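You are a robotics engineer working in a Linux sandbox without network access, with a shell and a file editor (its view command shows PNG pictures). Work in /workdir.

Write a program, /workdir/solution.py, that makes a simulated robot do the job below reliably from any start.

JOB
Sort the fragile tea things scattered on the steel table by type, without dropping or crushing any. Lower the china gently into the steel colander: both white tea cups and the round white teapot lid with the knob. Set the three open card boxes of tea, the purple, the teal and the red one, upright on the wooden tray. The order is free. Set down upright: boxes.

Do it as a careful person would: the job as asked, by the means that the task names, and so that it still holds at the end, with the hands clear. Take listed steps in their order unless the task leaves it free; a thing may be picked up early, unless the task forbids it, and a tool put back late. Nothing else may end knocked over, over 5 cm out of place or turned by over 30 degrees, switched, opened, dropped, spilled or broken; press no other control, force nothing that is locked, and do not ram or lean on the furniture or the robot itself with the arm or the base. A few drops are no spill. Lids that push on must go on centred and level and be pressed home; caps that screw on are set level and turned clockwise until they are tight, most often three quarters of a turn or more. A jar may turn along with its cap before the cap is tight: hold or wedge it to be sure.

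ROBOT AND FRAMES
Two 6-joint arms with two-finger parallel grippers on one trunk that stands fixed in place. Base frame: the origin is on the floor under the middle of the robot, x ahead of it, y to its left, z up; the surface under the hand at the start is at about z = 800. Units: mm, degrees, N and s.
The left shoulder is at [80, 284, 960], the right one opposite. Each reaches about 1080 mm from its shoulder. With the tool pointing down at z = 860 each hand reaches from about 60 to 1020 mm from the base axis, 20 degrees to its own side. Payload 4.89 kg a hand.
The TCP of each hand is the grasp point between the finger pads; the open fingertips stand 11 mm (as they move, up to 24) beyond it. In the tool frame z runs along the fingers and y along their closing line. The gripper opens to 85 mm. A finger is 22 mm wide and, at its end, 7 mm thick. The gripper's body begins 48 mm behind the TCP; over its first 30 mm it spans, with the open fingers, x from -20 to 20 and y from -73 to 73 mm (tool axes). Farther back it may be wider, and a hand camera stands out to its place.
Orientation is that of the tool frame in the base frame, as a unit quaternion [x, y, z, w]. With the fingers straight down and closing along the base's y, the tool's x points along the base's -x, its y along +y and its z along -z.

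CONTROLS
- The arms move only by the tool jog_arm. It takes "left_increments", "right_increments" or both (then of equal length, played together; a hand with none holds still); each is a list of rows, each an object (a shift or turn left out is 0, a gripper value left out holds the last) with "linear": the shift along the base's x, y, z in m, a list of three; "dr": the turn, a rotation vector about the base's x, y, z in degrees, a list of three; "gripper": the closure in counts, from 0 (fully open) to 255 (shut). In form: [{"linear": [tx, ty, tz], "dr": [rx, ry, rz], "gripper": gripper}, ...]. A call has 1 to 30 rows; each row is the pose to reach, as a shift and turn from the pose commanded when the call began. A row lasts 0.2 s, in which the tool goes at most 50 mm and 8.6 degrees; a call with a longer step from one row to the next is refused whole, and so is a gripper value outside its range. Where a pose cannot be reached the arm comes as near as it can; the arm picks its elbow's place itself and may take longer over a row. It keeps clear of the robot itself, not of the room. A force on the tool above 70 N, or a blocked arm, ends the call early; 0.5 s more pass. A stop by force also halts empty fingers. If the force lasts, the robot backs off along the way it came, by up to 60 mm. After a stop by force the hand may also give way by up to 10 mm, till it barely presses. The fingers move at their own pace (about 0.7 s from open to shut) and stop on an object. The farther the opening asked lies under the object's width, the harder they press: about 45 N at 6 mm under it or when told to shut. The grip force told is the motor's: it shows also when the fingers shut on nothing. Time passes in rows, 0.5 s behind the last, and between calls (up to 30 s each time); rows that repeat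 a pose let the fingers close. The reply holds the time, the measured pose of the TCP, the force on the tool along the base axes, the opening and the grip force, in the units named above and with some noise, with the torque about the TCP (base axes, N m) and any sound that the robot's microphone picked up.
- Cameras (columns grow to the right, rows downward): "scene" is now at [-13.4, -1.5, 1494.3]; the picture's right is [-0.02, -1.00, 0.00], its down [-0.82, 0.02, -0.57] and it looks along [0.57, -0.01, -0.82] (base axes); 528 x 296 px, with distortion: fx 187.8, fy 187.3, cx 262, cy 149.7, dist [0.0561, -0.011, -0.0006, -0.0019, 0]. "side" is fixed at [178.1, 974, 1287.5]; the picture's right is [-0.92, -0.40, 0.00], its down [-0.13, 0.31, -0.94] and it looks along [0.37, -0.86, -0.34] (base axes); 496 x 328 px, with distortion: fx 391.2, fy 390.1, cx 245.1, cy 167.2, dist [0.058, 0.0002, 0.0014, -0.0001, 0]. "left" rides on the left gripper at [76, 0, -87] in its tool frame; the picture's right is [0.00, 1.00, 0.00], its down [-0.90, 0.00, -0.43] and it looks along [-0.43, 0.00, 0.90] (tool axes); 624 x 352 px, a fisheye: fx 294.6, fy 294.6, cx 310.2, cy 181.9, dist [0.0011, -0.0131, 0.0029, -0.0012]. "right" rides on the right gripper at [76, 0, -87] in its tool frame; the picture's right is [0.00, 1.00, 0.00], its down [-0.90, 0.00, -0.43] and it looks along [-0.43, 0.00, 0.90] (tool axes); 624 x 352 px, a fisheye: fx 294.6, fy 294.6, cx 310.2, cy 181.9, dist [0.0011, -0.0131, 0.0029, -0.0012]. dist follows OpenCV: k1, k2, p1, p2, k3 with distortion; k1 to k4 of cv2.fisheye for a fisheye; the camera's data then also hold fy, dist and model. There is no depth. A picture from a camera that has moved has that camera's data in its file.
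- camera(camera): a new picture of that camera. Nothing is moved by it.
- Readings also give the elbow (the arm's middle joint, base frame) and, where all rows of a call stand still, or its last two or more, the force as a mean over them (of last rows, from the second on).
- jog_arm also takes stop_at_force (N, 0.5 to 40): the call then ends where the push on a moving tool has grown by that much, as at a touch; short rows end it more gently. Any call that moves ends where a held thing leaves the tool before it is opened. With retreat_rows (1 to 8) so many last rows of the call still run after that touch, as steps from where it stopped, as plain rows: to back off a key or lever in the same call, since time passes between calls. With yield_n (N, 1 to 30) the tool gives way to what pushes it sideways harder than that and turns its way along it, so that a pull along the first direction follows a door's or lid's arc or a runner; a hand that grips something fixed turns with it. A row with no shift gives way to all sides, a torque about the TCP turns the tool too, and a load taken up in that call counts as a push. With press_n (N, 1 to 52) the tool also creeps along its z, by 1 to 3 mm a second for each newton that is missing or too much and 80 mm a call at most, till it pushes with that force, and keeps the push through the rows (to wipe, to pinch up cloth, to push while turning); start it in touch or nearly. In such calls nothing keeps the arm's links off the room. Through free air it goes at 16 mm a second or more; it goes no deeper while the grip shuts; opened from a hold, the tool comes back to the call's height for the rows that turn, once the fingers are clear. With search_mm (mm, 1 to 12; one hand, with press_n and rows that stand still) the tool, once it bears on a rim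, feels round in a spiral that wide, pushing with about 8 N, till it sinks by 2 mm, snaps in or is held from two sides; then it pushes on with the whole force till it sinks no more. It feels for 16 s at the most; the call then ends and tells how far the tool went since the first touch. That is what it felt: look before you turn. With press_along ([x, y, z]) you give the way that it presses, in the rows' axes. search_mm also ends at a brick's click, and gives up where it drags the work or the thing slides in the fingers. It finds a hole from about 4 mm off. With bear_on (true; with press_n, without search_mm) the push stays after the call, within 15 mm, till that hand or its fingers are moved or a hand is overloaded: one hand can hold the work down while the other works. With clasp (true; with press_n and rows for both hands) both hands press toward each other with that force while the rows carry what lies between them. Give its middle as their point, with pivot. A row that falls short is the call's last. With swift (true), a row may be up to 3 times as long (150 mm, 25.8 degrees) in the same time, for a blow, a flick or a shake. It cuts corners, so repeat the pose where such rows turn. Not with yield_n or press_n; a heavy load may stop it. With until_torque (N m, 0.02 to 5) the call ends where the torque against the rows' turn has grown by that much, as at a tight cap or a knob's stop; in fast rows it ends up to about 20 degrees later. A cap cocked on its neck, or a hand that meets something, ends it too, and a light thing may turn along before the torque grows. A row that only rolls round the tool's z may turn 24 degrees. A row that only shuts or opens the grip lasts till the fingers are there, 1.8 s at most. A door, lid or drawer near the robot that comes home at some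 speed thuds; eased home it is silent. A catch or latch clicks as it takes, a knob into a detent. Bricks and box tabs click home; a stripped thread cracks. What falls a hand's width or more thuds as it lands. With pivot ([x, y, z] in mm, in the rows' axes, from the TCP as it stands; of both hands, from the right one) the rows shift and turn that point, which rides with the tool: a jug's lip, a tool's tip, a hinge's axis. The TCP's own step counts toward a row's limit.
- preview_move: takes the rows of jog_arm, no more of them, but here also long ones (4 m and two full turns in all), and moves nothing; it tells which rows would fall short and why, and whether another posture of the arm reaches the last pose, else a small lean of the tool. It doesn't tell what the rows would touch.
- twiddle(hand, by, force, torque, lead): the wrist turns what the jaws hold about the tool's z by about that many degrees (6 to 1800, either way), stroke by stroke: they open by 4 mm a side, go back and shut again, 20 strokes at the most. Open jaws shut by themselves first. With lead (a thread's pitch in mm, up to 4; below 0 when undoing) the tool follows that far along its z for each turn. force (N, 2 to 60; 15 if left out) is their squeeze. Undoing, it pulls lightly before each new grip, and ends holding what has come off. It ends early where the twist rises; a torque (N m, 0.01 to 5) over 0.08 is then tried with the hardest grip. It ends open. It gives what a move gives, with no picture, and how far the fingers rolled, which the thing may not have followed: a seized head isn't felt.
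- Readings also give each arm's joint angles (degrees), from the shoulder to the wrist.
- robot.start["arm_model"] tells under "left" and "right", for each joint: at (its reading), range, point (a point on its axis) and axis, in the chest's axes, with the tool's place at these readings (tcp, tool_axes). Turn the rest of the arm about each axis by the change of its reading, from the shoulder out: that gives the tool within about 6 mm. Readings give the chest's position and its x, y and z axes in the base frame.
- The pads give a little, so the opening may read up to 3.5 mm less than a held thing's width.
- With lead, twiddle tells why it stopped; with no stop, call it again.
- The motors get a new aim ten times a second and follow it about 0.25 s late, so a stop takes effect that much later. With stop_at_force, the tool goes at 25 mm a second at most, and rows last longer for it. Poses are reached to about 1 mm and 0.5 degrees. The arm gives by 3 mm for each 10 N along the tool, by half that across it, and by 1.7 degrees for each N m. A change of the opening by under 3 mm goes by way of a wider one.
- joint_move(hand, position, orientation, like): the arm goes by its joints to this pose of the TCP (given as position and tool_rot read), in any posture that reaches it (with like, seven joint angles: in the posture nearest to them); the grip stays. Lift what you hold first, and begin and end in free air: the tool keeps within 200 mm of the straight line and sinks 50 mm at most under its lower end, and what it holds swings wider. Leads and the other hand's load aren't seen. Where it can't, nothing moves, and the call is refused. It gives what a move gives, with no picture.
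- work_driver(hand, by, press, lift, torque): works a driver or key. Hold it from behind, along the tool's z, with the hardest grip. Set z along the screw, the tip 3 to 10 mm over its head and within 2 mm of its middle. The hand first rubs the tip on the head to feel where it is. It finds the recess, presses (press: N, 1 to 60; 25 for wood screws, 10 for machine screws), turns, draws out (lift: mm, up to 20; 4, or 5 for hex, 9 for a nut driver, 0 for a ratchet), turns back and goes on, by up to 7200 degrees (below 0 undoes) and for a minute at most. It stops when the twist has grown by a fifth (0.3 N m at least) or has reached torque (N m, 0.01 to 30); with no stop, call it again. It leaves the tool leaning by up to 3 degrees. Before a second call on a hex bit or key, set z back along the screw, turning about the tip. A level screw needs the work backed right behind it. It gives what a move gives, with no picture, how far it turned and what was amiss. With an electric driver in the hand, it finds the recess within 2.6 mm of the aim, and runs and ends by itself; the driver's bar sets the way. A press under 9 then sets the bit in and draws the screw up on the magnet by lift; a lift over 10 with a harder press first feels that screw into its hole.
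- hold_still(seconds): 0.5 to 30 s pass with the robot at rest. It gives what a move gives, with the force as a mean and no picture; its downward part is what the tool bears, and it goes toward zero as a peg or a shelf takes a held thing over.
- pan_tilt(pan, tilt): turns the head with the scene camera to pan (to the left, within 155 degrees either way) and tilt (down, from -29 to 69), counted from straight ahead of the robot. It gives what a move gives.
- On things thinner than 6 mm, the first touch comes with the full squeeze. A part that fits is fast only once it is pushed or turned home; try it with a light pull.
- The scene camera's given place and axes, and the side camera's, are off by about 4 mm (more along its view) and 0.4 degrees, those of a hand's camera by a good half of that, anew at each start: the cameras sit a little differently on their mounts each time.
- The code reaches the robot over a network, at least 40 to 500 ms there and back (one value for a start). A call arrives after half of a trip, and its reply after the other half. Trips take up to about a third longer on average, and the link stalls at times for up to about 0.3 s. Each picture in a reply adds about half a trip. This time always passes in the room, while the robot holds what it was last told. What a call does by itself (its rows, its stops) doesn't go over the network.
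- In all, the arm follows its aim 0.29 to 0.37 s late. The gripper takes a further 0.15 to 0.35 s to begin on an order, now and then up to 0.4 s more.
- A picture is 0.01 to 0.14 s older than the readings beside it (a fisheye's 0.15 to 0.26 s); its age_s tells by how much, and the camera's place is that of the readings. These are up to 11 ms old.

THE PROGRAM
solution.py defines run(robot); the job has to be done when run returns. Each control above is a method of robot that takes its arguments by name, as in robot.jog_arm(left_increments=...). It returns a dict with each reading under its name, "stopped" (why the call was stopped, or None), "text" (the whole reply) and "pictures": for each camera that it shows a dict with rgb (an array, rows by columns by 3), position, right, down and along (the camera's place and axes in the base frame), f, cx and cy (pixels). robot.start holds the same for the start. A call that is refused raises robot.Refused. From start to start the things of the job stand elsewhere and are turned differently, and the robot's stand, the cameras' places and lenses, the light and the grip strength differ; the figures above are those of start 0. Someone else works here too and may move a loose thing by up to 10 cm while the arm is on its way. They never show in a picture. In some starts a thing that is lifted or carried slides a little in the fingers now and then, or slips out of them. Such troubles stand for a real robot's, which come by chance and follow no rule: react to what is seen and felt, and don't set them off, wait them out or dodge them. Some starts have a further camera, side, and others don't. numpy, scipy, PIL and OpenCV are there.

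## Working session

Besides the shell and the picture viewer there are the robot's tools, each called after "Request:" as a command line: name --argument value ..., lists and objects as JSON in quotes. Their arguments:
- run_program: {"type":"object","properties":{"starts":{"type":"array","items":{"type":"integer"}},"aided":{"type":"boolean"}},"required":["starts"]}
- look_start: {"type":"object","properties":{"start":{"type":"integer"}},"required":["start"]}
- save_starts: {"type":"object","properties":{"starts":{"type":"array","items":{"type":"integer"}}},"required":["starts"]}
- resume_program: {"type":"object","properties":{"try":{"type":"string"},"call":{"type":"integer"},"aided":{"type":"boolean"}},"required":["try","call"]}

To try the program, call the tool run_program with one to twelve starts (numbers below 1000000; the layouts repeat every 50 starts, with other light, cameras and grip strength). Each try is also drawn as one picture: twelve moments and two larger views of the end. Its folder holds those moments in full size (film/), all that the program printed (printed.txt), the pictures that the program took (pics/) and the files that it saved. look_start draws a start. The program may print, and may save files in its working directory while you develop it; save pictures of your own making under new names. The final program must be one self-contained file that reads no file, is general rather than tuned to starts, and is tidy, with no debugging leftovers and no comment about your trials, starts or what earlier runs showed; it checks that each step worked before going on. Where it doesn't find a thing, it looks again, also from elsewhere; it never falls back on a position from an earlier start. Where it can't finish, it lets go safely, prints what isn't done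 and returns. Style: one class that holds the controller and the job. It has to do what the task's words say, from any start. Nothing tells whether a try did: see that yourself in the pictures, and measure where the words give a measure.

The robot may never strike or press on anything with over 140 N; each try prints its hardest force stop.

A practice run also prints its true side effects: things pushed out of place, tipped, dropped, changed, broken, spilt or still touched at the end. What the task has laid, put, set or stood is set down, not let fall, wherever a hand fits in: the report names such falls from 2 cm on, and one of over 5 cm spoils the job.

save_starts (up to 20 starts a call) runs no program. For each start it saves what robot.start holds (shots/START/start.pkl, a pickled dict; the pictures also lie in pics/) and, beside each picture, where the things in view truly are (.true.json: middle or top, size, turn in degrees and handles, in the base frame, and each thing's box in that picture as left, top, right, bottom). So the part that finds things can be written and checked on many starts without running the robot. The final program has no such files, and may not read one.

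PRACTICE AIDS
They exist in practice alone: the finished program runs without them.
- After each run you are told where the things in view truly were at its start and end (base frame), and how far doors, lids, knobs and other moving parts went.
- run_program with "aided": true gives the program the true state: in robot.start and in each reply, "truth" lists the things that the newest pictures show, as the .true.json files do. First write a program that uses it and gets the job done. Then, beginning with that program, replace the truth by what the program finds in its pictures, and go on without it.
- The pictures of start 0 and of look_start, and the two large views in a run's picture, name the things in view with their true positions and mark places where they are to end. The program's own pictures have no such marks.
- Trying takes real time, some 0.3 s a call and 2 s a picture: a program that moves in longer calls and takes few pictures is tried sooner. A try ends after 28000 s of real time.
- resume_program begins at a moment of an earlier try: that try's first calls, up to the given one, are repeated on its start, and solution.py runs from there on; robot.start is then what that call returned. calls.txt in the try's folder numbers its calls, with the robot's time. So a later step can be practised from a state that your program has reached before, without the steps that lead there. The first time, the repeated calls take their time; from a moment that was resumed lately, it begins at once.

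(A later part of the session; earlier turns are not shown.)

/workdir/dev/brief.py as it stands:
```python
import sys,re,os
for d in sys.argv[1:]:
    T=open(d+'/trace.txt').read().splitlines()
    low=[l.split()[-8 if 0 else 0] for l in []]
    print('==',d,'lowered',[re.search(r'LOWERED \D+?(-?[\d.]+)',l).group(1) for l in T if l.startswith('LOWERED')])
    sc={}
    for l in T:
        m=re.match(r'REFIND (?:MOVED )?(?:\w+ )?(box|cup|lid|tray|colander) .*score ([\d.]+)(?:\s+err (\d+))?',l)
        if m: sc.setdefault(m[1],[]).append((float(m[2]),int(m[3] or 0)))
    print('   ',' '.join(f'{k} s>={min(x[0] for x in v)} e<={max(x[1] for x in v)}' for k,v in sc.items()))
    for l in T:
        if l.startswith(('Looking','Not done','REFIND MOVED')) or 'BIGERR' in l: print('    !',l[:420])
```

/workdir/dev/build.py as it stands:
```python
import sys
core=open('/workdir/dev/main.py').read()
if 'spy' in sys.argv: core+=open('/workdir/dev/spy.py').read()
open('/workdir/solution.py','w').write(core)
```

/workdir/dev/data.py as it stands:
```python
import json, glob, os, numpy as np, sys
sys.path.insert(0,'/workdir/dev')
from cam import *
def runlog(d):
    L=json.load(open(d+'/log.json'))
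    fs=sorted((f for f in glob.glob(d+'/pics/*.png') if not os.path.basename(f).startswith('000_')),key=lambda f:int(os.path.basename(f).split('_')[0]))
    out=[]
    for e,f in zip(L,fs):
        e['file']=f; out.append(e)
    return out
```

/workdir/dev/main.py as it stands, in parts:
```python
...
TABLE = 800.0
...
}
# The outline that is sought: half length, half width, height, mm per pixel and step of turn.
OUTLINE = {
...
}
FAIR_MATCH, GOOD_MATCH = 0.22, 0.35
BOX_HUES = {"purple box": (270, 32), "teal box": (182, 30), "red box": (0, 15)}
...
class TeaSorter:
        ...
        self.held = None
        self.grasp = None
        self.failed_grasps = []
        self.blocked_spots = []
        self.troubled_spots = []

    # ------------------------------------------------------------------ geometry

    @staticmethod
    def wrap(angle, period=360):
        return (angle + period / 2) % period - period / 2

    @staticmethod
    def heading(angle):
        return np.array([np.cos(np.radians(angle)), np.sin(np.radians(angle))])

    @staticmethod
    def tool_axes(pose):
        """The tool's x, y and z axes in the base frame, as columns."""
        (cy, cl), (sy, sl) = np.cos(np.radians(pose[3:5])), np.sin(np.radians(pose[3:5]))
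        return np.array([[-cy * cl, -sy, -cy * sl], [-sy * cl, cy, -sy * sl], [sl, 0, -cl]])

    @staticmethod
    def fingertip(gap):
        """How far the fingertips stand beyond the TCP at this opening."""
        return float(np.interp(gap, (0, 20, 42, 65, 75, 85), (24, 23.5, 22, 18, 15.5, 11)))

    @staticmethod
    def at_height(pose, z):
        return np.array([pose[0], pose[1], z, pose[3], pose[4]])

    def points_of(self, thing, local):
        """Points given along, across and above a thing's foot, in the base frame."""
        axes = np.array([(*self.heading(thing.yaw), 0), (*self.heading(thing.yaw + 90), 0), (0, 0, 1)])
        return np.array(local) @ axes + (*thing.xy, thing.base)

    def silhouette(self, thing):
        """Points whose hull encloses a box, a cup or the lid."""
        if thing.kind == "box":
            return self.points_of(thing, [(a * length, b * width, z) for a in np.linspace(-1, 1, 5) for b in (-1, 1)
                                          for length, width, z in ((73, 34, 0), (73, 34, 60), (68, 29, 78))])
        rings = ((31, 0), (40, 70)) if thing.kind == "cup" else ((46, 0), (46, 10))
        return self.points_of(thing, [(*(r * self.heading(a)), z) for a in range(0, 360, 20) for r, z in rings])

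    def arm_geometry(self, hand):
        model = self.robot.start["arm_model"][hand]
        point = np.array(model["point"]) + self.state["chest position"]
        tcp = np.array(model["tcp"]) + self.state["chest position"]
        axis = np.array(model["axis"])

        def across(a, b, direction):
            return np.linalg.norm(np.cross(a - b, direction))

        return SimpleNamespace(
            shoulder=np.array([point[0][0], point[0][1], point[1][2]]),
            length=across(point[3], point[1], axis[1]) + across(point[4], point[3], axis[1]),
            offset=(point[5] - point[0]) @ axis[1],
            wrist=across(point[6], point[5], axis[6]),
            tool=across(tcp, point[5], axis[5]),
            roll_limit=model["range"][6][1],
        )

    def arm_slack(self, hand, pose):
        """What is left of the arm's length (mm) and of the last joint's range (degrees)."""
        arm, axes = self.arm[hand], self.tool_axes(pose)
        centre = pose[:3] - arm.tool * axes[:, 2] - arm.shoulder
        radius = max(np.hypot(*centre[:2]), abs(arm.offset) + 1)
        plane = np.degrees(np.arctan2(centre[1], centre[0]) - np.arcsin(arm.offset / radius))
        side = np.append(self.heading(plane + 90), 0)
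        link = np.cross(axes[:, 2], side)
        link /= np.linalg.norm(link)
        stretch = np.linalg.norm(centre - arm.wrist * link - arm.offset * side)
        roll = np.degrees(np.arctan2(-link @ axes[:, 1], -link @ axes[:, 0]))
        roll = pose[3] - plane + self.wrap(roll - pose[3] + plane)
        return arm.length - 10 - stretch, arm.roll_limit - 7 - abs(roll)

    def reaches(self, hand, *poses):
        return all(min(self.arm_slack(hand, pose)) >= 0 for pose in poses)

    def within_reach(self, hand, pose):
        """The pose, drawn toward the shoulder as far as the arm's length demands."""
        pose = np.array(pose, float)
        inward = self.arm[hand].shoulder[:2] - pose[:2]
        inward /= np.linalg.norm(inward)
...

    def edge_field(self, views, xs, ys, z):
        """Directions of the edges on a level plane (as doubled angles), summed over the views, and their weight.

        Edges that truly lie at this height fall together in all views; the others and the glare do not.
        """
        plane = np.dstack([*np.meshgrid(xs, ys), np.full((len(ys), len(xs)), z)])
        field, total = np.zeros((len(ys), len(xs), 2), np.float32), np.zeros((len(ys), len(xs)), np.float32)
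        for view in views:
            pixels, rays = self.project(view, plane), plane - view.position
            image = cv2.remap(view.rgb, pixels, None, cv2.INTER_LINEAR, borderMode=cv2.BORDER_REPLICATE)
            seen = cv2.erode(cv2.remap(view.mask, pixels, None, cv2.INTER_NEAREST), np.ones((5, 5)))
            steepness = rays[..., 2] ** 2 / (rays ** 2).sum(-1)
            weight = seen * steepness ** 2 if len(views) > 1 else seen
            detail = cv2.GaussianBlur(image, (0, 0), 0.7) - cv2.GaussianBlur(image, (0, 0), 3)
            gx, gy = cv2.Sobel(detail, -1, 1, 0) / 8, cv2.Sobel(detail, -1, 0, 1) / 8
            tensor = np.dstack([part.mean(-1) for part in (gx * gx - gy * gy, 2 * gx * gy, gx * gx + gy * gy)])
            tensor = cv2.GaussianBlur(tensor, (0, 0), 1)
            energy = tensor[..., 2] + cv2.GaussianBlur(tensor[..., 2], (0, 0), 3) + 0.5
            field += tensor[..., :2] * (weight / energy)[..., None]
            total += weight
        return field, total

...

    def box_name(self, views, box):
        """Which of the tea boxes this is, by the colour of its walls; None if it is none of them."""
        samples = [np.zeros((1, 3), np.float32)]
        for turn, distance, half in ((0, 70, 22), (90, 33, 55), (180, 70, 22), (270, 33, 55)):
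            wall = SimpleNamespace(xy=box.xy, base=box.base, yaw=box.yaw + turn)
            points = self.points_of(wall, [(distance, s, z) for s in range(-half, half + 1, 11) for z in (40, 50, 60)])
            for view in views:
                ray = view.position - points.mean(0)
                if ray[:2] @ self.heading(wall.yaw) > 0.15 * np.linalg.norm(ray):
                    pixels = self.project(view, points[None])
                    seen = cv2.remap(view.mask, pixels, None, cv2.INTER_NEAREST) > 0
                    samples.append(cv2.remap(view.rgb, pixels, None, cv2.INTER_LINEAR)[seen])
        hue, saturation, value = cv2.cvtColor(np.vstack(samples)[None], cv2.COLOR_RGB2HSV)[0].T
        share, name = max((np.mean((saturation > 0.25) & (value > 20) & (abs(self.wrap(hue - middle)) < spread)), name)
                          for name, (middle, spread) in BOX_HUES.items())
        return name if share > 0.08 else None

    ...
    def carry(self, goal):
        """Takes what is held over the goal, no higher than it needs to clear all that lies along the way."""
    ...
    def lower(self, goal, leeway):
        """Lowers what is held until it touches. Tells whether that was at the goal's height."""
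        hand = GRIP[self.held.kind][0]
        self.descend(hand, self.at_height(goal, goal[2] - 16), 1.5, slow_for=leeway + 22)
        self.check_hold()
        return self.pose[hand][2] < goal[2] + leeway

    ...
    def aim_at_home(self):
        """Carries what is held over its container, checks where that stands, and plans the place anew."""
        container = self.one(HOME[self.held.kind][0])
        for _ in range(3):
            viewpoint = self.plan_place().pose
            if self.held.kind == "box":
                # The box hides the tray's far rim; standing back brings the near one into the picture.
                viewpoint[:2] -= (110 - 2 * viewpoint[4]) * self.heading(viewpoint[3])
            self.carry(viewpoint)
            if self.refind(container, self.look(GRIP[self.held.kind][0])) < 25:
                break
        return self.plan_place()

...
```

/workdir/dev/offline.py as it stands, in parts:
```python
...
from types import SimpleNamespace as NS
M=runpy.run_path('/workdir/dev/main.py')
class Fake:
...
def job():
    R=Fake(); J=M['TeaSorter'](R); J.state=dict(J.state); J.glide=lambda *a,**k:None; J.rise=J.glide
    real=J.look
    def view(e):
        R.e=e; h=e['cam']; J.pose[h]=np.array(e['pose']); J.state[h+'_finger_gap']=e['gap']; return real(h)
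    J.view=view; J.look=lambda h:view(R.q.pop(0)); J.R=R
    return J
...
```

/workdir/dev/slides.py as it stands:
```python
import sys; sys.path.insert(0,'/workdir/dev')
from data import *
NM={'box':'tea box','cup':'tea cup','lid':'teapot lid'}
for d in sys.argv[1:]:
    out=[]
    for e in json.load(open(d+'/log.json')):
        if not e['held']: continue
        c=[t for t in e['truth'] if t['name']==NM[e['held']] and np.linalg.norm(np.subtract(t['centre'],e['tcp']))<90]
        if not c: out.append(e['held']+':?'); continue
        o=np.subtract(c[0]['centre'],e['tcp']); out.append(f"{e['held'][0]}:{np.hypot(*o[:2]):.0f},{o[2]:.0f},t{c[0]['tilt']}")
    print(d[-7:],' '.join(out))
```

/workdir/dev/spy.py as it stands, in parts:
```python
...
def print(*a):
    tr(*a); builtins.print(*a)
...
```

```bash
cd /workdir; python3 - <<'E'
s=open('dev/main.py').read()
a=s.index("    @staticmethod\n    def outline(kind):"); b=s.index("    def box_name(")
s=s[:a]+'''    @staticmethod
    def outline(kind, squash=1):
        """Points on a kind's upper edges, a millimetre apart: x, y, height and the direction of the normal."""
        def line(start, end, z):
            way = np.subtract(end, start)
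            points = np.linspace(start, end, int(np.hypot(*way)))
            return np.column_stack([points, np.tile((z, np.arctan2(way[0], -way[1])), (len(points), 1))])

        def ring(radius, z):
            angles = np.arange(0, 2 * np.pi, 1 / radius)
            cos, sin = np.cos(angles), np.sin(angles)
            return np.column_stack([radius * cos, squash * radius * sin, z + 0 * angles, np.arctan2(sin, squash * cos)])

        if kind == "cup":
            return ring(37.5, 68)
        if kind == "lid":
            return ring(43.5, 5)
        parts = [ring(119, 123)] if kind == "colander" else []
        for s in (-1, 1):
            if kind == "box":  # its short ends count twice
                parts += [line((-61, 26.5 * s), (61, 26.5 * s), 76)] + 2 * [line((65 * s, -22), (65 * s, 22), 76)]
            elif kind == "tray":
                parts += [line((-220, TW * s), (220, TW * s), TZ), line((TL * s, -90), (TL * s, 90), 62)]
            else:
                parts += [line((147 * s, -22), (147 * s, 22), 123)]
                parts += [line((120 * s, y), (142 * s, y), 123) for y in (-30, 30)]
        return np.vstack(parts)

    def agreement(self, fields, outline, yaw, scale, margin):
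        """For each position, how well the edges that are in sight run along the turned outline."""
        pixels = outline[:, :2] @ np.array([self.heading(yaw), self.heading(yaw + 90)]) / scale + margin
        angle = 2 * (outline[:, 3] + np.radians(yaw))
        values = np.column_stack([np.cos(angle), np.sin(angle), np.ones(len(angle))]) / len(angle)
        along, in_sight = 0, 0.15
        for z, (field, total) in fields.items():
            kernel = np.zeros((2 * margin + 1, 2 * margin + 1, 3), np.float32)
            for corner in ((0, 0), (0, 1), (1, 0), (1, 1)):
                cell = pixels.astype(int) + corner
                share = (1 - abs(pixels - cell)).prod(1) * (outline[:, 2] == z)
                np.add.at(kernel, (cell[:, 1], cell[:, 0]), values * share[:, None])
            along += cv2.matchTemplate(field, kernel[..., :2].copy(), cv2.TM_CCORR)
            in_sight += cv2.matchTemplate(total, kernel[..., 2].copy(), cv2.TM_CCORR)
        return along / in_sight

    def match(self, views, kind, base, area, count=1, yaw=None):
        """The best matches of a kind's outline within an area; a finer search if its turn is roughly known."""
        scale, step = SEARCH[kind]
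        yaws = np.arange(0, 180, step)
        if yaw is not None:
            scale, yaws = scale / 2, yaw + step / 2 * np.arange(-(60 // step), 60 // step + 1)
        outline = self.outline(kind)
        shapes = [(outline, turn) for turn in yaws]
        if kind == "cup" and base > TABLE:  # it may lean on the colander's wall
            shapes += [(self.outline(kind, squash), turn) for squash in (0.9, 0.8) for turn in range(0, 180, 30)]
        margin = int(np.hypot(*outline[:, :2].T).max() / scale) + 3
        xs, ys = (np.arange(low - margin * scale, high + margin * scale, scale) for low, high in np.transpose(area))
        fields = {z: self.edge_field(views, xs, ys, base + z) for z in set(outline[:, 2])}
        scores = np.array([self.agreement(fields, *shape, scale, margin) for shape in shapes])
        best, found = scores.max(0), []
        for _ in range(count):
            _, score, _, (column, row) = cv2.minMaxLoc(best)
            found.append(SimpleNamespace(kind=kind, name=kind, base=base, score=score,
                                         xy=np.array([xs[column + margin], ys[row + margin]], float),
                                         yaw=float(shapes[scores[:, row, column].argmax()][1])))
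            cv2.circle(best, (column, row), int(50 / scale), -1, -1)
        return found

'''+s[b:]
a=s.index("# The outline that is sought"); b=s.index("FAIR_MATCH, GOOD")
s=s[:a]+'''# Steps of the search for each kind's outline, in mm and in degrees.
SEARCH = {"box": (2, 4), "cup": (2, 180), "lid": (2, 180), "tray": (4, 2), "colander": (3, 6)}
TW,TZ,TL=155,40,230
'''+s[b:]
s=s.replace("FAIR_MATCH, GOOD_MATCH = 0.22, 0.35","FAIR_MATCH = 0.22")
open('dev/main.py','w').write(s)
E
cat > dev/t_tray.py <<'E'
from offline import *
G=M['TeaSorter'].outline.__globals__
C=[]
for d in sorted(glob.glob('/workdir/runs/009*')):
    for e in runlog(d):
        if e['held']=='box':
            J=job(); t=[t for t in e['truth'] if t['name']=='wooden tray'][0]
            J.held=NS(kind='box',xy=np.array(e['pose'][:2]),yaw=e['pose'][3],base=e['pose'][2]-60); J.grasp=NS(pose=np.array(e['pose']))
            C.append((J,J.view(e),t,e))
for TW,TZ,TL in((155,40,230),(150,40,226),(155,36,230),(155,44,230),(150,36,230),(146,40,230)):
    G.update(TW=TW,TZ=TZ,TL=TL); A=[]
    for J,v,t,e in C:
        c=np.array(t['centre'][:2]); m,m2=J.match([v],'tray',800,(c-125,c+125),2,yaw=t['yaw'])
        A.append((m.score,m2.score,(m.xy-c)@J.heading(e['pose'][3]),(m.xy-c)@J.heading(e['pose'][3]+90),m.yaw-t['yaw']))
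    A=np.array(A); print(TW,TZ,TL,'score',A[:,0].min().round(2),A[:,0].mean().round(2),'2nd',A[:,1].max().round(2),A[:,2].round(),abs(A[:,3]).max().round(),abs(A[:,4]).max(),flush=True)
E
cat > dev/t_bowl.py <<'E'
from offline import *
for d in sorted(glob.glob('/workdir/runs/009*'))+sorted(glob.glob('/workdir/runs/008*'))[:3]:
    o=d[-7:]
    for e in [e for e in runlog(d) if 'place' in e['tag'] and 'refind' not in e['tag'] and e['cam']=='left' and not e['held']][1:]:
        J=job(); v=J.view(e); c=np.array(e['tcp'][:2])
        t=min([t for t in e['truth'] if t['name']=='tea cup'],key=lambda t:np.linalg.norm(c-t['centre'][:2]))
        m,m2=J.match([v],'cup',832,(c-50,c+50),2,yaw=0)
        o+=f" | s{m.score:.2f} 2nd {m2.score:.2f} off {(m.xy-t['centre'][:2]).round()} tilt {t['tilt']}"
    print(o)
E
cd dev; python3 t_bowl.py & python3 t_tray.py > /tmp/b.txt; wait; cat /tmp/b.txt
```

```text
start56 | s0.31 2nd 0.14 off [9. 5.] tilt 26 | s0.41 2nd 0.14 off [-4.  0.] tilt 4
start57 | s0.31 2nd 0.14 off [-2.  0.] tilt 3 | s0.45 2nd 0.16 off [-5. 12.] tilt 24
start58 | s0.32 2nd 0.16 off [16. -1.] tilt 26 | s0.46 2nd 0.22 off [-8. 12.] tilt 31
start59 | s0.31 2nd 0.14 off [-2. -0.] tilt 0 | s0.37 2nd 0.16 off [1. 2.] tilt 6
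start10 | s0.22 2nd 0.13 off [-3.  2.] tilt 0 | s0.49 2nd 0.13 off [ 2. -1.] tilt 0
start16 | s0.36 2nd 0.16 off [-0.  3.] tilt 4 | s0.41 2nd 0.15 off [-3.  2.] tilt 1
start17 | s0.34 2nd 0.16 off [ 1. -1.] tilt 0 | s0.50 2nd 0.16 off [ 1. -0.] tilt 1
155 40 230 score 0.38 0.41 2nd 0.39 [ 9.  9.  7. 13. 13. 13. 11. 11. 13. 13. 11. 13.  9.  9.  9.] 21.0 0.0
150 40 226 score 0.37 0.43 2nd 0.39 [  3.   3.   3.   7.   7. -29.   7.   7.   7.   7.   7.  -3.   5.   5.
   5.] 17.0 2.0
155 36 230 score 0.38 0.41 2nd 0.39 [ 9.  9.  9. 13. 13. 15. 13. 13. 13. 13. 13.  1. 11. 11.  9.] 21.0 0.0
155 44 230 score 0.38 0.41 2nd 0.38 [ 7.  7.  7. 11. 11. 11. 11. 11. 11. 11. 11. 13.  9.  9.  9.] 21.0 0.0
150 36 230 score 0.38 0.42 2nd 0.39 [ 5.  3.  3.  7.  9. 11.  9.  7.  9.  7.  7. -3.  5.  5.  5.] 19.0 0.0
146 40 230 score 0.39 0.42 2nd 0.39 [-1. -1. -1.  3.  3.  5.  3.  3.  3.  3.  3. -7.  1.  1.  1.] 21.0 0.0
```

```bash
cd /workdir/dev; cat > t_tray.py <<'E'
from offline import *
G=M['TeaSorter'].outline.__globals__
C=[]; ims=[]
for d in sorted(glob.glob('/workdir/runs/009*')):
    for e in runlog(d):
        if e['held']=='box':
            J=job(); t=[t for t in e['truth'] if t['name']=='wooden tray'][0]
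            J.held=NS(kind='box',xy=np.array(e['pose'][:2]),yaw=e['pose'][3],base=e['pose'][2]-60); J.grasp=NS(pose=np.array(e['pose']))
            v=J.view(e)
            h,s,_=cv2.split(cv2.cvtColor(cv2.GaussianBlur(v.rgb,(0,0),1),cv2.COLOR_RGB2HSV))
            w=((abs(h-30)<15)&(s>0.3)).astype(np.float32); ims.append(w*200*v.mask+50*(1-v.mask))
            v.rgb=np.dstack([w*50]*3)
            C.append((J,v,t,e))
cv2.imwrite('../view/a.png',cv2.resize(np.vstack([np.hstack(ims[i:i+3]) for i in range(0,15,3)]).astype(np.uint8),None,fx=.5,fy=.5,interpolation=cv2.INTER_AREA))
for TW,TZ,TL in((155,40,230),(155,30,230),(155,20,230)):
    G.update(TW=TW,TZ=TZ,TL=TL); A=[]
    for J,v,t,e in C:
        c=np.array(t['centre'][:2]); m,m2=J.match([v],'tray',800,(c-125,c+125),2,yaw=t['yaw'])
        A.append((m.score,m2.score,(m.xy-c)@J.heading(e['pose'][3]),(m.xy-c)@J.heading(e['pose'][3]+90),m.yaw-t['yaw']))
    A=np.array(A); print(TW,TZ,TL,'score',A[:,0].min().round(2),A[:,0].mean().round(2),'margin',(A[:,0]-A[:,1]).min().round(2),A[:,2].round(),A[:,3].round(),abs(A[:,4]).max(),flush=True)
E
python3 t_tray.py
```

```text
155 40 230 score 0.35 0.42 margin 0.03 [ -7.  -5.  -5.  -3.  -7. -13.  -7.  -3.  -3.  -1.  -1.   1.  -7.  -5.
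  -5.] [ -5.  -3.   1.  -7.  -3.  -5.   5.   3. -13.  -7.   5.  -3.  -3.  -3.
  -3.] 1.0
155 30 230 score 0.36 0.42 margin 0.03 [-5. -5. -5. -1. -5. -9. -5. -1. -1.  1. -1.  1. -7. -5. -5.] [ -5.  -3.   1.  -7.  -3.  -5.   5.   3. -13.  -7.   5.  -3.  -3.  -3.
  -3.] 1.0
155 20 230 score 0.36 0.41 margin 0.02 [-3. -3. -3.  1. -3. -5. -3. -1.  1.  1.  1. -1. -5. -3. -3.] [ -5.   1.   1.  -7.  -3.  -5.   5.   3. -13.  -7.   5.  -3.  -3.  -3.
  -3.] 1.0
```

View /workdir/view/a.png

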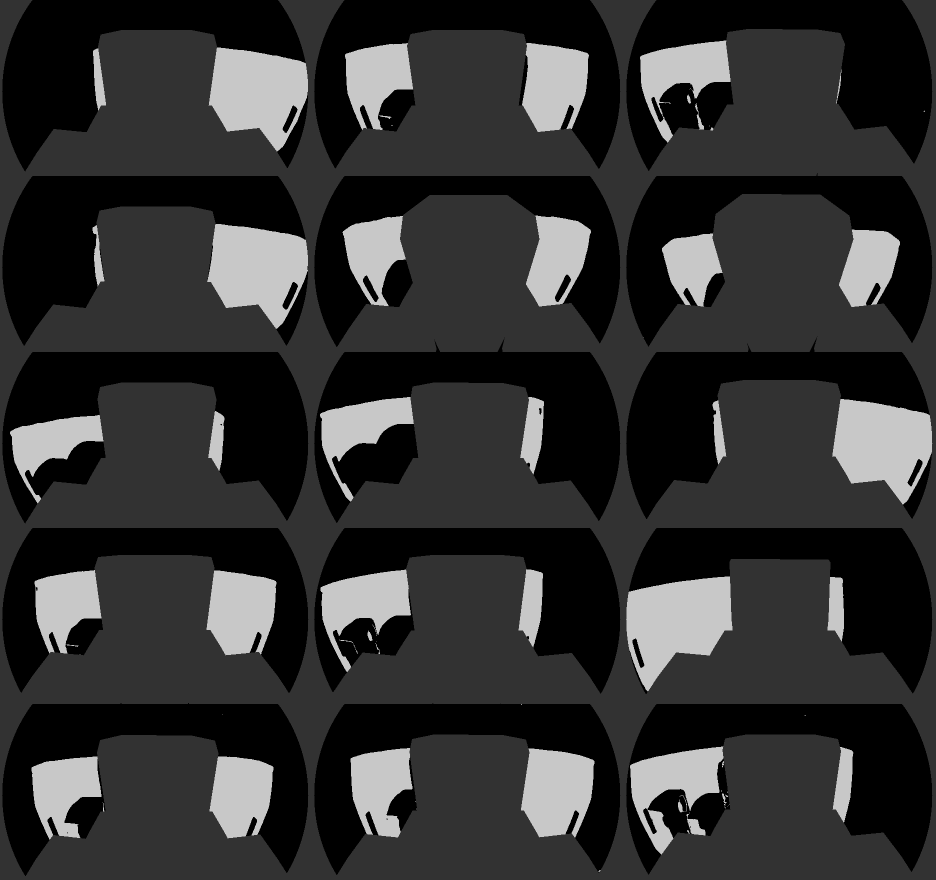

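```bash
cd /workdir; python3 - <<'E'
s=open('dev/main.py').read()
s=s.replace("TW,TZ,TL=155,40,230\n","").replace("line((-220, TW * s), (220, TW * s), TZ), line((TL * s, -90), (TL * s, 90), 62)","line((-220, 155 * s), (220, 155 * s), 35), line((230 * s, -90), (230 * s, 90), 62)")
s=s.replace('''    def edge_field(self''','''    @staticmethod
    def wood_only(view):
        """The view with nothing left in its picture but what has the colour of wood."""
        hue, saturation, _ = cv2.split(cv2.cvtColor(cv2.GaussianBlur(view.rgb, (0, 0), 1), cv2.COLOR_RGB2HSV))
        wood = (abs(hue - 30) < 15) & (saturation > 0.3)
        return SimpleNamespace(**{**vars(view), "rgb": np.dstack([np.float32(50) * wood] * 3)})

    def edge_field(self''')
s=s.replace('''        margin = int(np.hypot(*outline[:, :2].T).max() / scale) + 3
        xs, ys''','''        if kind == "tray":
            views = [self.wood_only(view) for view in views]
        margin = int(np.hypot(*outline[:, :2].T).max() / scale) + 3
        xs, ys''')
s=s.replace('''                # The box hides the tray's far rim; standing back brings the near one into the picture.
                viewpoint[:2] -= (110 - 2 * viewpoint[4]) * self.heading(viewpoint[3])
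''','''                # The box hides the tray's far rim; standing back brings the other three into the picture.
                viewpoint[:2] = container.xy - min(110 - 2 * viewpoint[4], 130) * self.heading(viewpoint[3])
''')
s=s.replace('''        for _ in range(3):
            option = self.aim_at_home()
            self.carry(option.pose)
            if self.lower(option.pose, leeway):
                break
''','''        for attempt in range(3):
            option = self.aim_at_home()
            self.carry(option.pose)
            if self.lower(option.pose, leeway + (10 * attempt if home == "colander" else 0)):
                break
''')
open('dev/main.py','w').write(s)
E
python3 dev/build.py spy
cat > dev/t_tray2.py <<'E'
from offline import *
for d in sorted(glob.glob('/workdir/runs/00[789]*')):
    o=d[-7:]
    for L in(runlog(d)[:8],runlog(d)[-8:]):
        J=job(); V=[J.view(e) for e in L]; t=[t for e in L for t in e['truth'] if t['name']=='wooden tray'][0]
        m,m2=J.match(V,'tray',800,M['WORK_AREA'],2)
        o+=f" | {m.score:.2f} {m2.score:.2f} {(m.xy-t['centre'][:2])} {J.wrap(m.yaw-t['yaw'],180):.0f}"
    print(o)
E
cd dev; python3 t_tray2.py
```

```text
_start1 | 0.57 0.40 [0. 2.] 0 | 0.54 0.43 [0. 2.] 0
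start10 | 0.54 0.41 [-1. -1.] -1 | 0.52 0.40 [-1. -1.] -1
start16 | 0.56 0.41 [ 2. -4.] 0 | 0.54 0.43 [ 2. -4.] 0
start17 | 0.54 0.40 [-2.  0.] 1 | 0.54 0.41 [-2.  0.] 1
start18 | 0.56 0.41 [-2.  4.] 0 | 0.54 0.43 [-2.  0.] 0
_start2 | 0.57 0.43 [-2.  0.] 0 | 0.58 0.46 [-2.  0.] 0
_start3 | 0.54 0.42 [2. 2.] 1 | 0.54 0.42 [ 2. -2.] 1
_start4 | 0.57 0.44 [0. 4.] 0 | 0.56 0.44 [0. 0.] 0
_start5 | 0.56 0.41 [2. 0.] 0 | 0.56 0.45 [2. 0.] 0
start56 | 0.56 0.42 [-2.  2.] 0 | 0.57 0.46 [-2.  2.] 0
start57 | 0.56 0.41 [2. 3.] 0 | 0.54 0.42 [ 2. -1.] 0
start58 | 0.55 0.42 [ 2. -2.] 0 | 0.55 0.43 [ 2. -2.] 0
start59 | 0.57 0.44 [0. 0.] 0 | 0.56 0.42 [ 0. -4.] 0
```

Request:
run_program --starts '[61,62,63,64,65,69]' --aided true

```text
start 61: the program ran to its end; ended at 404 s after 124 calls; force stops 0; side effects: none; picture: runs/010_start61/film.png
truly, at the start (base frame, mm): tea box middle [509.0, 154.0, 839.0], turned 1.0 degrees; wooden tray middle [620.0, -370.0, 831.0], turned -90.0 degrees; tea box middle [871.0, -203.0, 839.0], turned 156.0 degrees; tea box middle [530.0, -30.0, 839.0], turned -90.0 degrees; tea cup middle [918.0, 335.0, 835.0], turned 108.0 degrees; colander middle [890.0, 30.0, 862.0], turned -90.0 degrees; tea cup middle [733.0, 286.0, 835.0], turned 6.0 degrees; teapot lid middle [646.0, 19.0, 820.0], turned 112.0 degrees; measuring spoon middle [572.0, 349.0, 803.0], turned 0.0 degrees; measuring spoon middle [569.0, 278.0, 803.0], turned 0.0 degrees
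truly, at the end (base frame, mm): tea box middle [617.0, -503.0, 848.0], turned 1.0 degrees; wooden tray middle [620.0, -370.0, 831.0], turned -90.0 degrees; tea box middle [618.0, -260.0, 848.0], turned 180.0 degrees; tea box middle [617.0, -386.0, 848.0], turned 0.0 degrees; tea cup middle [869.0, 71.0, 862.0], turned -167.0 degrees; colander middle [890.0, 30.0, 862.0], turned -90.0 degrees; tea cup middle [934.0, 40.0, 868.0], turned -5.0 degrees; teapot lid middle [885.0, 13.0, 842.0], turned -98.0 degrees; measuring spoon middle [569.0, 278.0, 803.0], turned 0.0 degrees; measuring spoon middle [572.0, 349.0, 803.0], turned 0.0 degrees
truly, parts that move: front handle of the second large storage box turns from 0 (shut) to 95 (open) degrees: 0 at the start, 0 to 0 on the way, 0 at the end; front handle of the herb box turns from 0 (shut) to 95 (open) degrees: 0 at the start, 0 to 0 on the way, 0 at the end; front handle of the first large storage box turns from 0 (shut) to 95 (open) degrees: 0 at the start, 0 to 0 on the way, 0 at the end; kettle switch turns from 0 (shut) to 14 (open) degrees: 0 at the start, 0 to 0 on the way, 0 at the end; kitchen scale tare button slides from 0 (shut) to 2 (open) mm: -0 at the start, -0 to -0 on the way, -0 at the end; kettle lid turns from 0 (shut) to 82 (open) degrees: -0 at the start, -0 to -0 on the way, -0 at the end
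All the tea things are sorted.

start 62: the program ran to its end; ended at 313 s after 118 calls; force stops 0; side effects: none; picture: runs/010_start62/film.png
truly, at the start (base frame, mm): tea box middle [469.0, 234.0, 839.0], turned -1.0 degrees; wooden tray middle [535.0, -305.0, 831.0], turned 94.0 degrees; tea box middle [819.0, -202.0, 839.0], turned -130.0 degrees; tea box middle [473.0, 54.0, 839.0], turned -10.0 degrees; tea cup middle [831.0, 490.0, 835.0], turned 9.0 degrees; colander middle [840.0, 80.0, 862.0], turned -90.0 degrees; tea cup middle [810.0, 308.0, 835.0], turned -16.0 degrees; teapot lid middle [609.0, 143.0, 820.0], turned 179.0 degrees; measuring spoon middle [519.0, 328.0, 803.0], turned 0.0 degrees
truly, at the end (base frame, mm): tea box middle [525.0, -313.0, 848.0], turned 5.0 degrees; wooden tray middle [535.0, -305.0, 831.0], turned 94.0 degrees; tea box middle [534.0, -433.0, 848.0], turned -176.0 degrees; tea box middle [519.0, -194.0, 848.0], turned 4.0 degrees; tea cup middle [816.0, 118.0, 862.0], turned 116.0 degrees; colander middle [840.0, 80.0, 862.0], turned -90.0 degrees; tea cup middle [884.0, 89.0, 867.0], turned -146.0 degrees; teapot lid middle [834.0, 60.0, 842.0], turned -180.0 degrees; measuring spoon middle [519.0, 328.0, 803.0], turned 0.0 degrees; measuring spoon middle [522.0, 399.0, 803.0], turned 0.0 degrees
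truly, parts that move: front handle of the herb box turns from 0 (shut) to 95 (open) degrees: 0 at the start, 0 to 0 on the way, 0 at the end; front handle of the second large storage box turns from 0 (shut) to 95 (open) degrees: 0 at the start, 0 to 0 on the way, 0 at the end; front handle of the first large storage box turns from 0 (shut) to 95 (open) degrees: 0 at the start, 0 to 0 on the way, 0 at the end; kettle lid turns from 0 (shut) to 82 (open) degrees: -0 at the start, -0 to -0 on the way, -0 at the end; kettle switch turns from 0 (shut) to 14 (open) degrees: 0 at the start, 0 to 0 on the way, 0 at the end; kitchen scale tare button slides from 0 (shut) to 2 (open) mm: -0 at the start, -0 to -0 on the way, -0 at the end
All the tea things are sorted.

start 63: the program ran to its end; ended at 324 s after 116 calls; force stops 0; side effects: none; picture: runs/010_start63/film.png
truly, at the start (base frame, mm): tea box middle [460.0, 264.0, 839.0], turned 170.0 degrees; wooden tray middle [570.0, -270.0, 831.0], turned -90.0 degrees; tea box middle [850.0, -189.0, 839.0], turned -178.0 degrees; tea box middle [453.0, 89.0, 839.0], turned 77.0 degrees; tea cup middle [786.0, 587.0, 835.0], turned -106.0 degrees; colander middle [840.0, 130.0, 862.0], turned -90.0 degrees; tea cup middle [621.0, 220.0, 835.0], turned -128.0 degrees; teapot lid middle [570.0, 96.0, 820.0], turned 71.0 degrees; measuring spoon middle [519.0, 378.0, 803.0], turned 0.0 degrees; measuring spoon middle [522.0, 449.0, 803.0], turned 0.0 degrees
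truly, at the end (base frame, mm): tea box middle [558.0, -150.0, 848.0], turned -180.0 degrees; wooden tray middle [570.0, -270.0, 831.0], turned -90.0 degrees; tea box middle [566.0, -400.0, 848.0], turned -180.0 degrees; tea box middle [561.0, -278.0, 848.0], turned 0.0 degrees; tea cup middle [816.0, 167.0, 867.0], turned -16.0 degrees; colander middle [840.0, 130.0, 862.0], turned -90.0 degrees; tea cup middle [881.0, 146.0, 862.0], turned -119.0 degrees; teapot lid middle [831.0, 112.0, 842.0], turned 71.0 degrees; measuring spoon middle [519.0, 378.0, 803.0], turned 0.0 degrees; measuring spoon middle [522.0, 449.0, 803.0], turned 0.0 degrees
truly, parts that move: front handle of the herb box turns from 0 (shut) to 95 (open) degrees: 0 at the start, 0 to 0 on the way, 0 at the end; kettle lid turns from 0 (shut) to 82 (open) degrees: -0 at the start, -0 to -0 on the way, -0 at the end; front handle of the second large storage box turns from 0 (shut) to 95 (open) degrees: 0 at the start, 0 to 0 on the way, 0 at the end; front handle of the first large storage box turns from 0 (shut) to 95 (open) degrees: 0 at the start, 0 to 0 on the way, 0 at the end; kettle switch turns from 0 (shut) to 14 (open) degrees: 0 at the start, 0 to 0 on the way, 0 at the end; kitchen scale tare button slides from 0 (shut) to 2 (open) mm: -0 at the start, -0 to -0 on the way, -0 at the end
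All the tea things are sorted.

start 64: the program ran to its end; ended at 372 s after 138 calls; force stops 0; side effects: none; picture: runs/010_start64/film.png
truly, at the start (base frame, mm): tea box middle [613.0, 213.0, 839.0], turned 77.0 degrees; wooden tray middle [570.0, -320.0, 831.0], turned -90.0 degrees; tea box middle [817.0, -188.0, 839.0], turned -60.0 degrees; tea box middle [463.0, 11.0, 839.0], turned 148.0 degrees; tea cup middle [860.0, 361.0, 835.0], turned -105.0 degrees; colander middle [840.0, 80.0, 862.0], turned -90.0 degrees; tea cup middle [757.0, 337.0, 835.0], turned -174.0 degrees; teapot lid middle [629.0, 61.0, 820.0], turned 158.0 degrees; measuring spoon middle [520.0, 328.0, 803.0], turned 0.0 degrees; measuring spoon middle [523.0, 399.0, 803.0], turned 0.0 degrees
truly, at the end (base frame, mm): tea box middle [569.0, -207.0, 848.0], turned 0.0 degrees; wooden tray middle [570.0, -320.0, 831.0], turned -90.0 degrees; tea box middle [567.0, -447.0, 848.0], turned -178.0 degrees; tea box middle [570.0, -325.0, 848.0], turned -180.0 degrees; tea cup middle [830.0, 124.0, 862.0], turned -2.0 degrees; colander middle [840.0, 80.0, 862.0], turned -90.0 degrees; tea cup middle [884.0, 86.0, 862.0], turned 174.0 degrees; teapot lid middle [826.0, 64.0, 842.0], turned 163.0 degrees; measuring spoon middle [520.0, 328.0, 803.0], turned 0.0 degrees; rock sugar tub middle [800.0, -360.0, 835.0], turned -87.0 degrees; measuring spoon middle [523.0, 399.0, 803.0], turned 0.0 degrees
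truly, parts that move: front handle of the herb box turns from 0 (shut) to 95 (open) degrees: 0 at the start, 0 to 0 on the way, 0 at the end; front handle of the second large storage box turns from 0 (shut) to 95 (open) degrees: 0 at the start, 0 to 0 on the way, 0 at the end; front handle of the first large storage box turns from 0 (shut) to 95 (open) degrees: 0 at the start, 0 to 0 on the way, 0 at the end; kettle lid turns from 0 (shut) to 82 (open) degrees: -0 at the start, -0 to -0 on the way, -0 at the end; kettle switch turns from 0 (shut) to 14 (open) degrees: 0 at the start, 0 to 0 on the way, 0 at the end; kitchen scale tare button slides from 0 (shut) to 2 (open) mm: -0 at the start, -0 to -0 on the way, -0 at the end
Looking again: the lid is not seen where it was expected.
All the tea things are sorted.

start 65: the program ran to its end; ended at 336 s after 116 calls; force stops 0; side effects: none; picture: runs/010_start65/film.png
truly, at the start (base frame, mm): tea box middle [479.0, 136.0, 839.0], turned 87.0 degrees; wooden tray middle [570.0, -370.0, 831.0], turned -90.0 degrees; tea box middle [818.0, -253.0, 839.0], turned 168.0 degrees; tea box middle [480.0, -30.0, 839.0], turned -90.0 degrees; tea cup middle [827.0, 256.0, 835.0], turned -51.0 degrees; colander middle [840.0, 30.0, 862.0], turned -90.0 degrees; tea cup middle [610.0, 105.0, 835.0], turned -172.0 degrees; teapot lid middle [591.0, -12.0, 820.0], turned -16.0 degrees; measuring spoon middle [520.0, 278.0, 803.0], turned 0.0 degrees; measuring spoon middle [523.0, 349.0, 803.0], turned 0.0 degrees; front handle of the herb box middle [965.0, 379.0, 897.0], turned to 0.0 degrees (shut 0.0, open 95.0)
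truly, at the end (base frame, mm): tea box middle [566.0, -492.0, 848.0], turned 0.0 degrees; wooden tray middle [570.0, -370.0, 831.0], turned -90.0 degrees; tea box middle [564.0, -234.0, 848.0], turned 180.0 degrees; tea box middle [571.0, -361.0, 848.0], turned 0.0 degrees; tea cup middle [818.0, 68.0, 867.0], turned -61.0 degrees; colander middle [840.0, 30.0, 862.0], turned -90.0 degrees; tea cup middle [884.0, 34.0, 867.0], turned -171.0 degrees; teapot lid middle [831.0, 12.0, 842.0], turned 14.0 degrees; measuring spoon middle [520.0, 278.0, 803.0], turned 0.0 degrees; measuring spoon middle [523.0, 349.0, 803.0], turned 0.0 degrees
truly, parts that move: front handle of the herb box turns from 0 (shut) to 95 (open) degrees: 0 at the start, 0 to 0 on the way, 0 at the end; front handle of the second large storage box turns from 0 (shut) to 95 (open) degrees: 0 at the start, 0 to 0 on the way, 0 at the end; front handle of the first large storage box turns from 0 (shut) to 95 (open) degrees: 0 at the start, 0 to 0 on the way, 0 at the end; kettle lid turns from 0 (shut) to 82 (open) degrees: -0 at the start, -0 to -0 on the way, -0 at the end; kettle switch turns from 0 (shut) to 14 (open) degrees: 0 at the start, 0 to 0 on the way, 0 at the end; kitchen scale tare button slides from 0 (shut) to 2 (open) mm: -0 at the start, -0 to -0 on the way, -0 at the end
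All the tea things are sorted.

start 69: the program ran to its end; ended at 389 s after 123 calls; force stops 0; side effects: none; picture: runs/010_start69/film.png
truly, at the start (base frame, mm): tea box middle [445.0, 200.0, 839.0], turned -89.0 degrees; wooden tray middle [570.0, -320.0, 831.0], turned -90.0 degrees; tea box middle [839.0, -182.0, 839.0], turned -115.0 degrees; tea box middle [469.0, -8.0, 839.0], turned 14.0 degrees; tea cup middle [681.0, 532.0, 835.0], turned 173.0 degrees; colander middle [840.0, 80.0, 862.0], turned -90.0 degrees; tea cup middle [572.0, 131.0, 835.0], turned 170.0 degrees; teapot lid middle [648.0, -1.0, 820.0], turned -81.0 degrees; rock sugar tub middle [800.0, -360.0, 835.0], turned -87.0 degrees
truly, at the end (base frame, mm): tea box middle [563.0, -327.0, 848.0], turned 0.0 degrees; wooden tray middle [570.0, -320.0, 831.0], turned -90.0 degrees; tea box middle [561.0, -207.0, 848.0], turned 180.0 degrees; tea box middle [570.0, -450.0, 848.0], turned 0.0 degrees; tea cup middle [885.0, 89.0, 869.0], turned 145.0 degrees; colander middle [840.0, 80.0, 862.0], turned -90.0 degrees; tea cup middle [809.0, 112.0, 867.0], turned -69.0 degrees; teapot lid middle [838.0, 62.0, 842.0], turned -71.0 degrees; measuring spoon middle [520.0, 328.0, 803.0], turned 0.0 degrees; measuring spoon middle [523.0, 399.0, 803.0], turned 0.0 degrees
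truly, parts that move: front handle of the herb box turns from 0 (shut) to 95 (open) degrees: 0 at the start, 0 to 0 on the way, 0 at the end; front handle of the second large storage box turns from 0 (shut) to 95 (open) degrees: 0 at the start, 0 to 0 on the way, 0 at the end; front handle of the first large storage box turns from 0 (shut) to 95 (open) degrees: 0 at the start, 0 to 0 on the way, 0 at the end; kettle lid turns from 0 (shut) to 82 (open) degrees: -0 at the start, -0 to -0 on the way, -0 at the end; kettle switch turns from 0 (shut) to 14 (open) degrees: 0 at the start, 0 to 0 on the way, 0 at the end; kitchen scale tare button slides from 0 (shut) to 2 (open) mm: -0 at the start, -0 to -0 on the way, -0 at the end
All the tea things are sorted.
```

```bash
cd /workdir; python3 dev/brief.py runs/010* | cut -c1-170 | grep -v '! SURVEY'; python3 dev/slides.py runs/010*; grep -v '^  #' runs/010_start64/trace.txt | grep -E 'lid|Look' | cut -c1-200
```

```text
== runs/010_start61 lowered ['1.1', '0.6', '1.4', '0.1', '5.2', '2.9']
    box s>=0.43 e<=5 tray s>=0.39 e<=4 lid s>=0.53 e<=5 colander s>=0.31 e<=5 cup s>=0.28 e<=17
    ! REFIND MOVED cup [870.3  87.6] 0.0 by 31.3 score 0.36  err 17 z 811 tilt 27 BIGERR
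== runs/010_start62 lowered ['0.8', '0.1', '1.3', '3.9', '4.5', '4.1']
    box s>=0.33 e<=7 tray s>=0.39 e<=9 lid s>=0.48 e<=3 colander s>=0.38 e<=8 cup s>=0.35 e<=13
    ! REFIND MOVED teal box [ 871. -189.] 48.0 by 51.5 score 0.33  err 6 z 800 tilt 0
    ! REFIND MOVED cup [811.7 130.2] 150.0 by 19.9 score 0.43  err 13 z 812 tilt 24 BIGERR
== runs/010_start63 lowered ['0.6', '0.8', '2.3', '2.2', '2.9', '2.1']
    box s>=0.38 e<=5 tray s>=0.45 e<=7 lid s>=0.46 e<=1 colander s>=0.32 e<=8 cup s>=0.32 e<=12
    ! REFIND MOVED cup [890.9 152.5] 0.0 by 19.8 score 0.36  err 12 z 812 tilt 22 BIGERR
== runs/010_start64 lowered ['1.8', '-0.8', '1.1', '4.3', '0.5', '1.6']
    box s>=0.43 e<=4 tray s>=0.37 e<=4 lid s>=0.48 e<=3 colander s>=0.37 e<=6 cup s>=0.39 e<=11
    ! Looking again: the lid is not seen where it was expected.
    ! REFIND MOVED cup [891.7  94.5] 0.0 by 15.0 score 0.39  err 11 z 812 tilt 20 BIGERR
    ! REFIND MOVED cup [826.1 134.7] 150.0 by 17.3 score 0.44  err 11 z 815 tilt 23 BIGERR
== runs/010_start65 lowered ['2.3', '1.4', '0.9', '2.3', '1.3', '0.9']
    box s>=0.45 e<=8 tray s>=0.38 e<=9 lid s>=0.53 e<=2 colander s>=0.36 e<=6 cup s>=0.36 e<=2
== runs/010_start69 lowered ['-1.3', '2.3', '0.5', '0.6', '4.1', '5.5']
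    box s>=0.41 e<=6 tray s>=0.38 e<=8 lid s>=0.5 e<=3 colander s>=0.39 e<=8 cup s>=0.4 e<=5
    ! REFIND MOVED purple box [466. 149.] 94.0 by 54.6 score 0.41  err 1 z 800 tilt 0
start61 b:2,-22,t0 b:0,-21,t0 b:3,-22,t0 l:3,-28,t0 c:4,-23,t0 c:0,-24,t0
start62 b:1,-22,t0 b:1,-21,t0 b:0,-23,t0 l:3,-27,t0 c:1,-23,t0 c:1,-22,t0
start63 b:1,-22,t0 b:4,-21,t0 b:4,-23,t0 l:1,-30,t0 c:2,-22,t0 c:4,-23,t0
start64 b:1,-22,t0 b:3,-21,t0 b:2,-22,t0 l:0,-28,t0 c:1,-23,t0 c:1,-22,t0
start65 b:1,-23,t0 b:5,-23,t0 b:4,-22,t0 l:1,-29,t0 c:6,-24,t0 c:1,-22,t0
start69 b:6,-20,t0 b:1,-23,t0 b:2,-22,t0 l:2,-29,t0 c:1,-23,t0 c:2,-23,t0
SURVEY tray [ 572. -320.] 90 b800 s0.55 err 2 z 800 tilt 0; colander [840.  73.] 90 b800 s0.40 err 7 z 800 tilt 0; lid [628.  56.] 0 b800 s0.58 err 5 z 800 tilt 0; teal box [ 818. -190.] 120 b800 s0.4
REFIND lid [628.  58.] 0.0 by 2.0 score 0.57  err 3 z 800 tilt 0
Looking again: the lid is not seen where it was expected.
SURVEY tray [ 568. -324.] 90 b800 s0.54 err 4 z 800 tilt 0; colander [840.  73.] 90 b800 s0.40 err 7 z 800 tilt 0; lid [556.  34.] 0 b800 s0.60 err 5 z 800 tilt 0; cup [756. 334.] 0 b800 s0.46 err 3 z
REFIND lid [556.  36.] 0.0 by 2.0 score 0.56  err 3 z 800 tilt 0
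REFIND lid [557.  37.] 0.0 by 1.4 score 0.48  err 2 z 800 tilt 0
GRASP lid [557.  37. 848.   0.   0.] gap 42 shift 0 room 58.0
LOWERED lid 4.3 [827.  58. 870.   0.   0.] True
REFIND lid [825.5  60.8] 0.0 by 3.2 score 0.48  err 3 z 822 tilt 0
SURVEY tray [ 572. -320.] 90 b800 s0.57 err 2 z 800 tilt 0; colander [840.  73.] 90 b800 s0.42 err 7 z 800 tilt 0; lid [830.  56.] 0 b822 s0.48 err 9 z 822 tilt 0; cup [825. 132.] 150 b832 s0.44 err 9
```

```bash
cd /workdir; cat runs/0{09,10}*/trace.txt | grep '^  #' | sed -E 's/.* q [-0-9.,]+ //' | sort | uniq -c | sort -rn | head -8 | cut -c1-250; cd dev; cat > t_col2.py <<'E'
from offline import *
T=M['TeaSorter']; orig=T.outline
C=[];S=[]
for d in sorted(glob.glob('/workdir/runs/0[01][09]_*')):
    L=runlog(d); J=job(); t=[t for e in L for t in e['truth'] if t['name']=='colander'][0]
    S.append((J,[J.view(e) for e in L[:8]],t))
    for e in L:
        if e['cam']=='left' and 'place' in e['tag']:
            J=job()
            if e['held']: J.held=NS(kind=e['held'],xy=np.array(e['pose'][:2]),yaw=0,base=e['pose'][2]-(57 if e['held']=='cup' else 48)); J.grasp=NS(pose=np.array(e['pose']))
            C.append((J,[J.view(e)],t))
def ring(r,z):
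    a=np.arange(0,2*np.pi,1/r); return np.c_[r*np.cos(a),r*np.sin(a),z+0*a,a]
for rings in eval(sys.argv[1]):
    T.outline=staticmethod(lambda kind,squash=1: np.vstack([ring(*x) for x in rings]))
    o=str(rings)
    for Q in(C,S):
        A=[]
        for J,V,t in Q:
            c=np.array(t['centre'][:2]); M['SEARCH']['colander']=(3,180) if Q is C else (6,180)
            m,=J.match(V,'colander',800,(c-20.3,c+20),yaw=0); A.append((m.score,np.linalg.norm(m.xy-c)))
        A=np.array(A); o+=f' | s{A[:,0].min():.2f}/{A[:,0].mean():.2f} rms {np.sqrt((A[:,1]**2).mean()):.1f} max {A[:,1].max():.1f}'
    print(o,flush=True)
E
python3 t_col2.py "[[(119,123)],[(120,123)],[(121,123)],[(119,123),(111,123)],[(119,123),(110,123)],[(118,123),(110,122)]]" & python3 t_col2.py "[[(119,123),(112,123)],[(118,124),(109,123)],[(120,121),(111,123)],[(119,122),(109,122)],[(118,124),(111,124)],[(119,123),(119,123),(110.5,123)]]" > /tmp/b.txt; wait; cat /tmp/b.txt
```

```text
    409   
      3   [('teapot lid', [648.0, -1.0, 820.0], -81.0, 0)]
      3   [('teapot lid', [591.0, -12.0, 820.0], -16.0, 0)]
      3   [('tea cup', [860.0, 361.0, 835.0], -105.0, 0)]
      3   [('tea cup', [689.0, 261.0, 835.0], -101.0, 0)]
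      3   [('tea cup', [679.0, 543.0, 835.0], -93.0, 0)]
      3   [('tea cup', [639.0, 367.0, 835.0], 154.0, 0)]
      3   [('tea cup', [610.0, 105.0, 835.0], -172.0, 0)]
[(119, 123)] | s0.32/0.41 rms 4.6 max 8.5 | s0.42/0.44 rms 3.1 max 5.8
[(120, 123)] | s0.32/0.40 rms 4.6 max 9.8 | s0.41/0.43 rms 3.2 max 5.3
[(121, 123)] | s0.29/0.39 rms 4.5 max 10.0 | s0.40/0.42 rms 3.4 max 5.3
[(119, 123), (111, 123)] | s0.29/0.37 rms 2.6 max 4.4 | s0.40/0.42 rms 3.6 max 5.8
[(119, 123), (110, 123)] | s0.28/0.36 rms 3.1 max 5.8 | s0.39/0.41 rms 3.6 max 5.8
[(118, 123), (110, 122)] | s0.28/0.37 rms 3.6 max 8.5 | s0.41/0.42 rms 4.7 max 7.5
[(119, 123), (112, 123)] | s0.30/0.38 rms 2.6 max 5.2 | s0.40/0.42 rms 3.6 max 5.8
[(118, 124), (109, 123)] | s0.28/0.35 rms 3.9 max 8.5 | s0.39/0.41 rms 5.0 max 7.5
[(120, 121), (111, 123)] | s0.29/0.37 rms 2.5 max 4.4 | s0.38/0.40 rms 3.0 max 5.8
[(119, 122), (109, 122)] | s0.27/0.34 rms 4.0 max 8.5 | s0.38/0.40 rms 4.0 max 5.8
[(118, 124), (111, 124)] | s0.30/0.38 rms 2.9 max 6.5 | s0.40/0.42 rms 5.0 max 7.5
[(119, 123), (119, 123), (110.5, 123)] | s0.29/0.37 rms 3.0 max 5.8 | s0.40/0.42 rms 3.1 max 5.8
```

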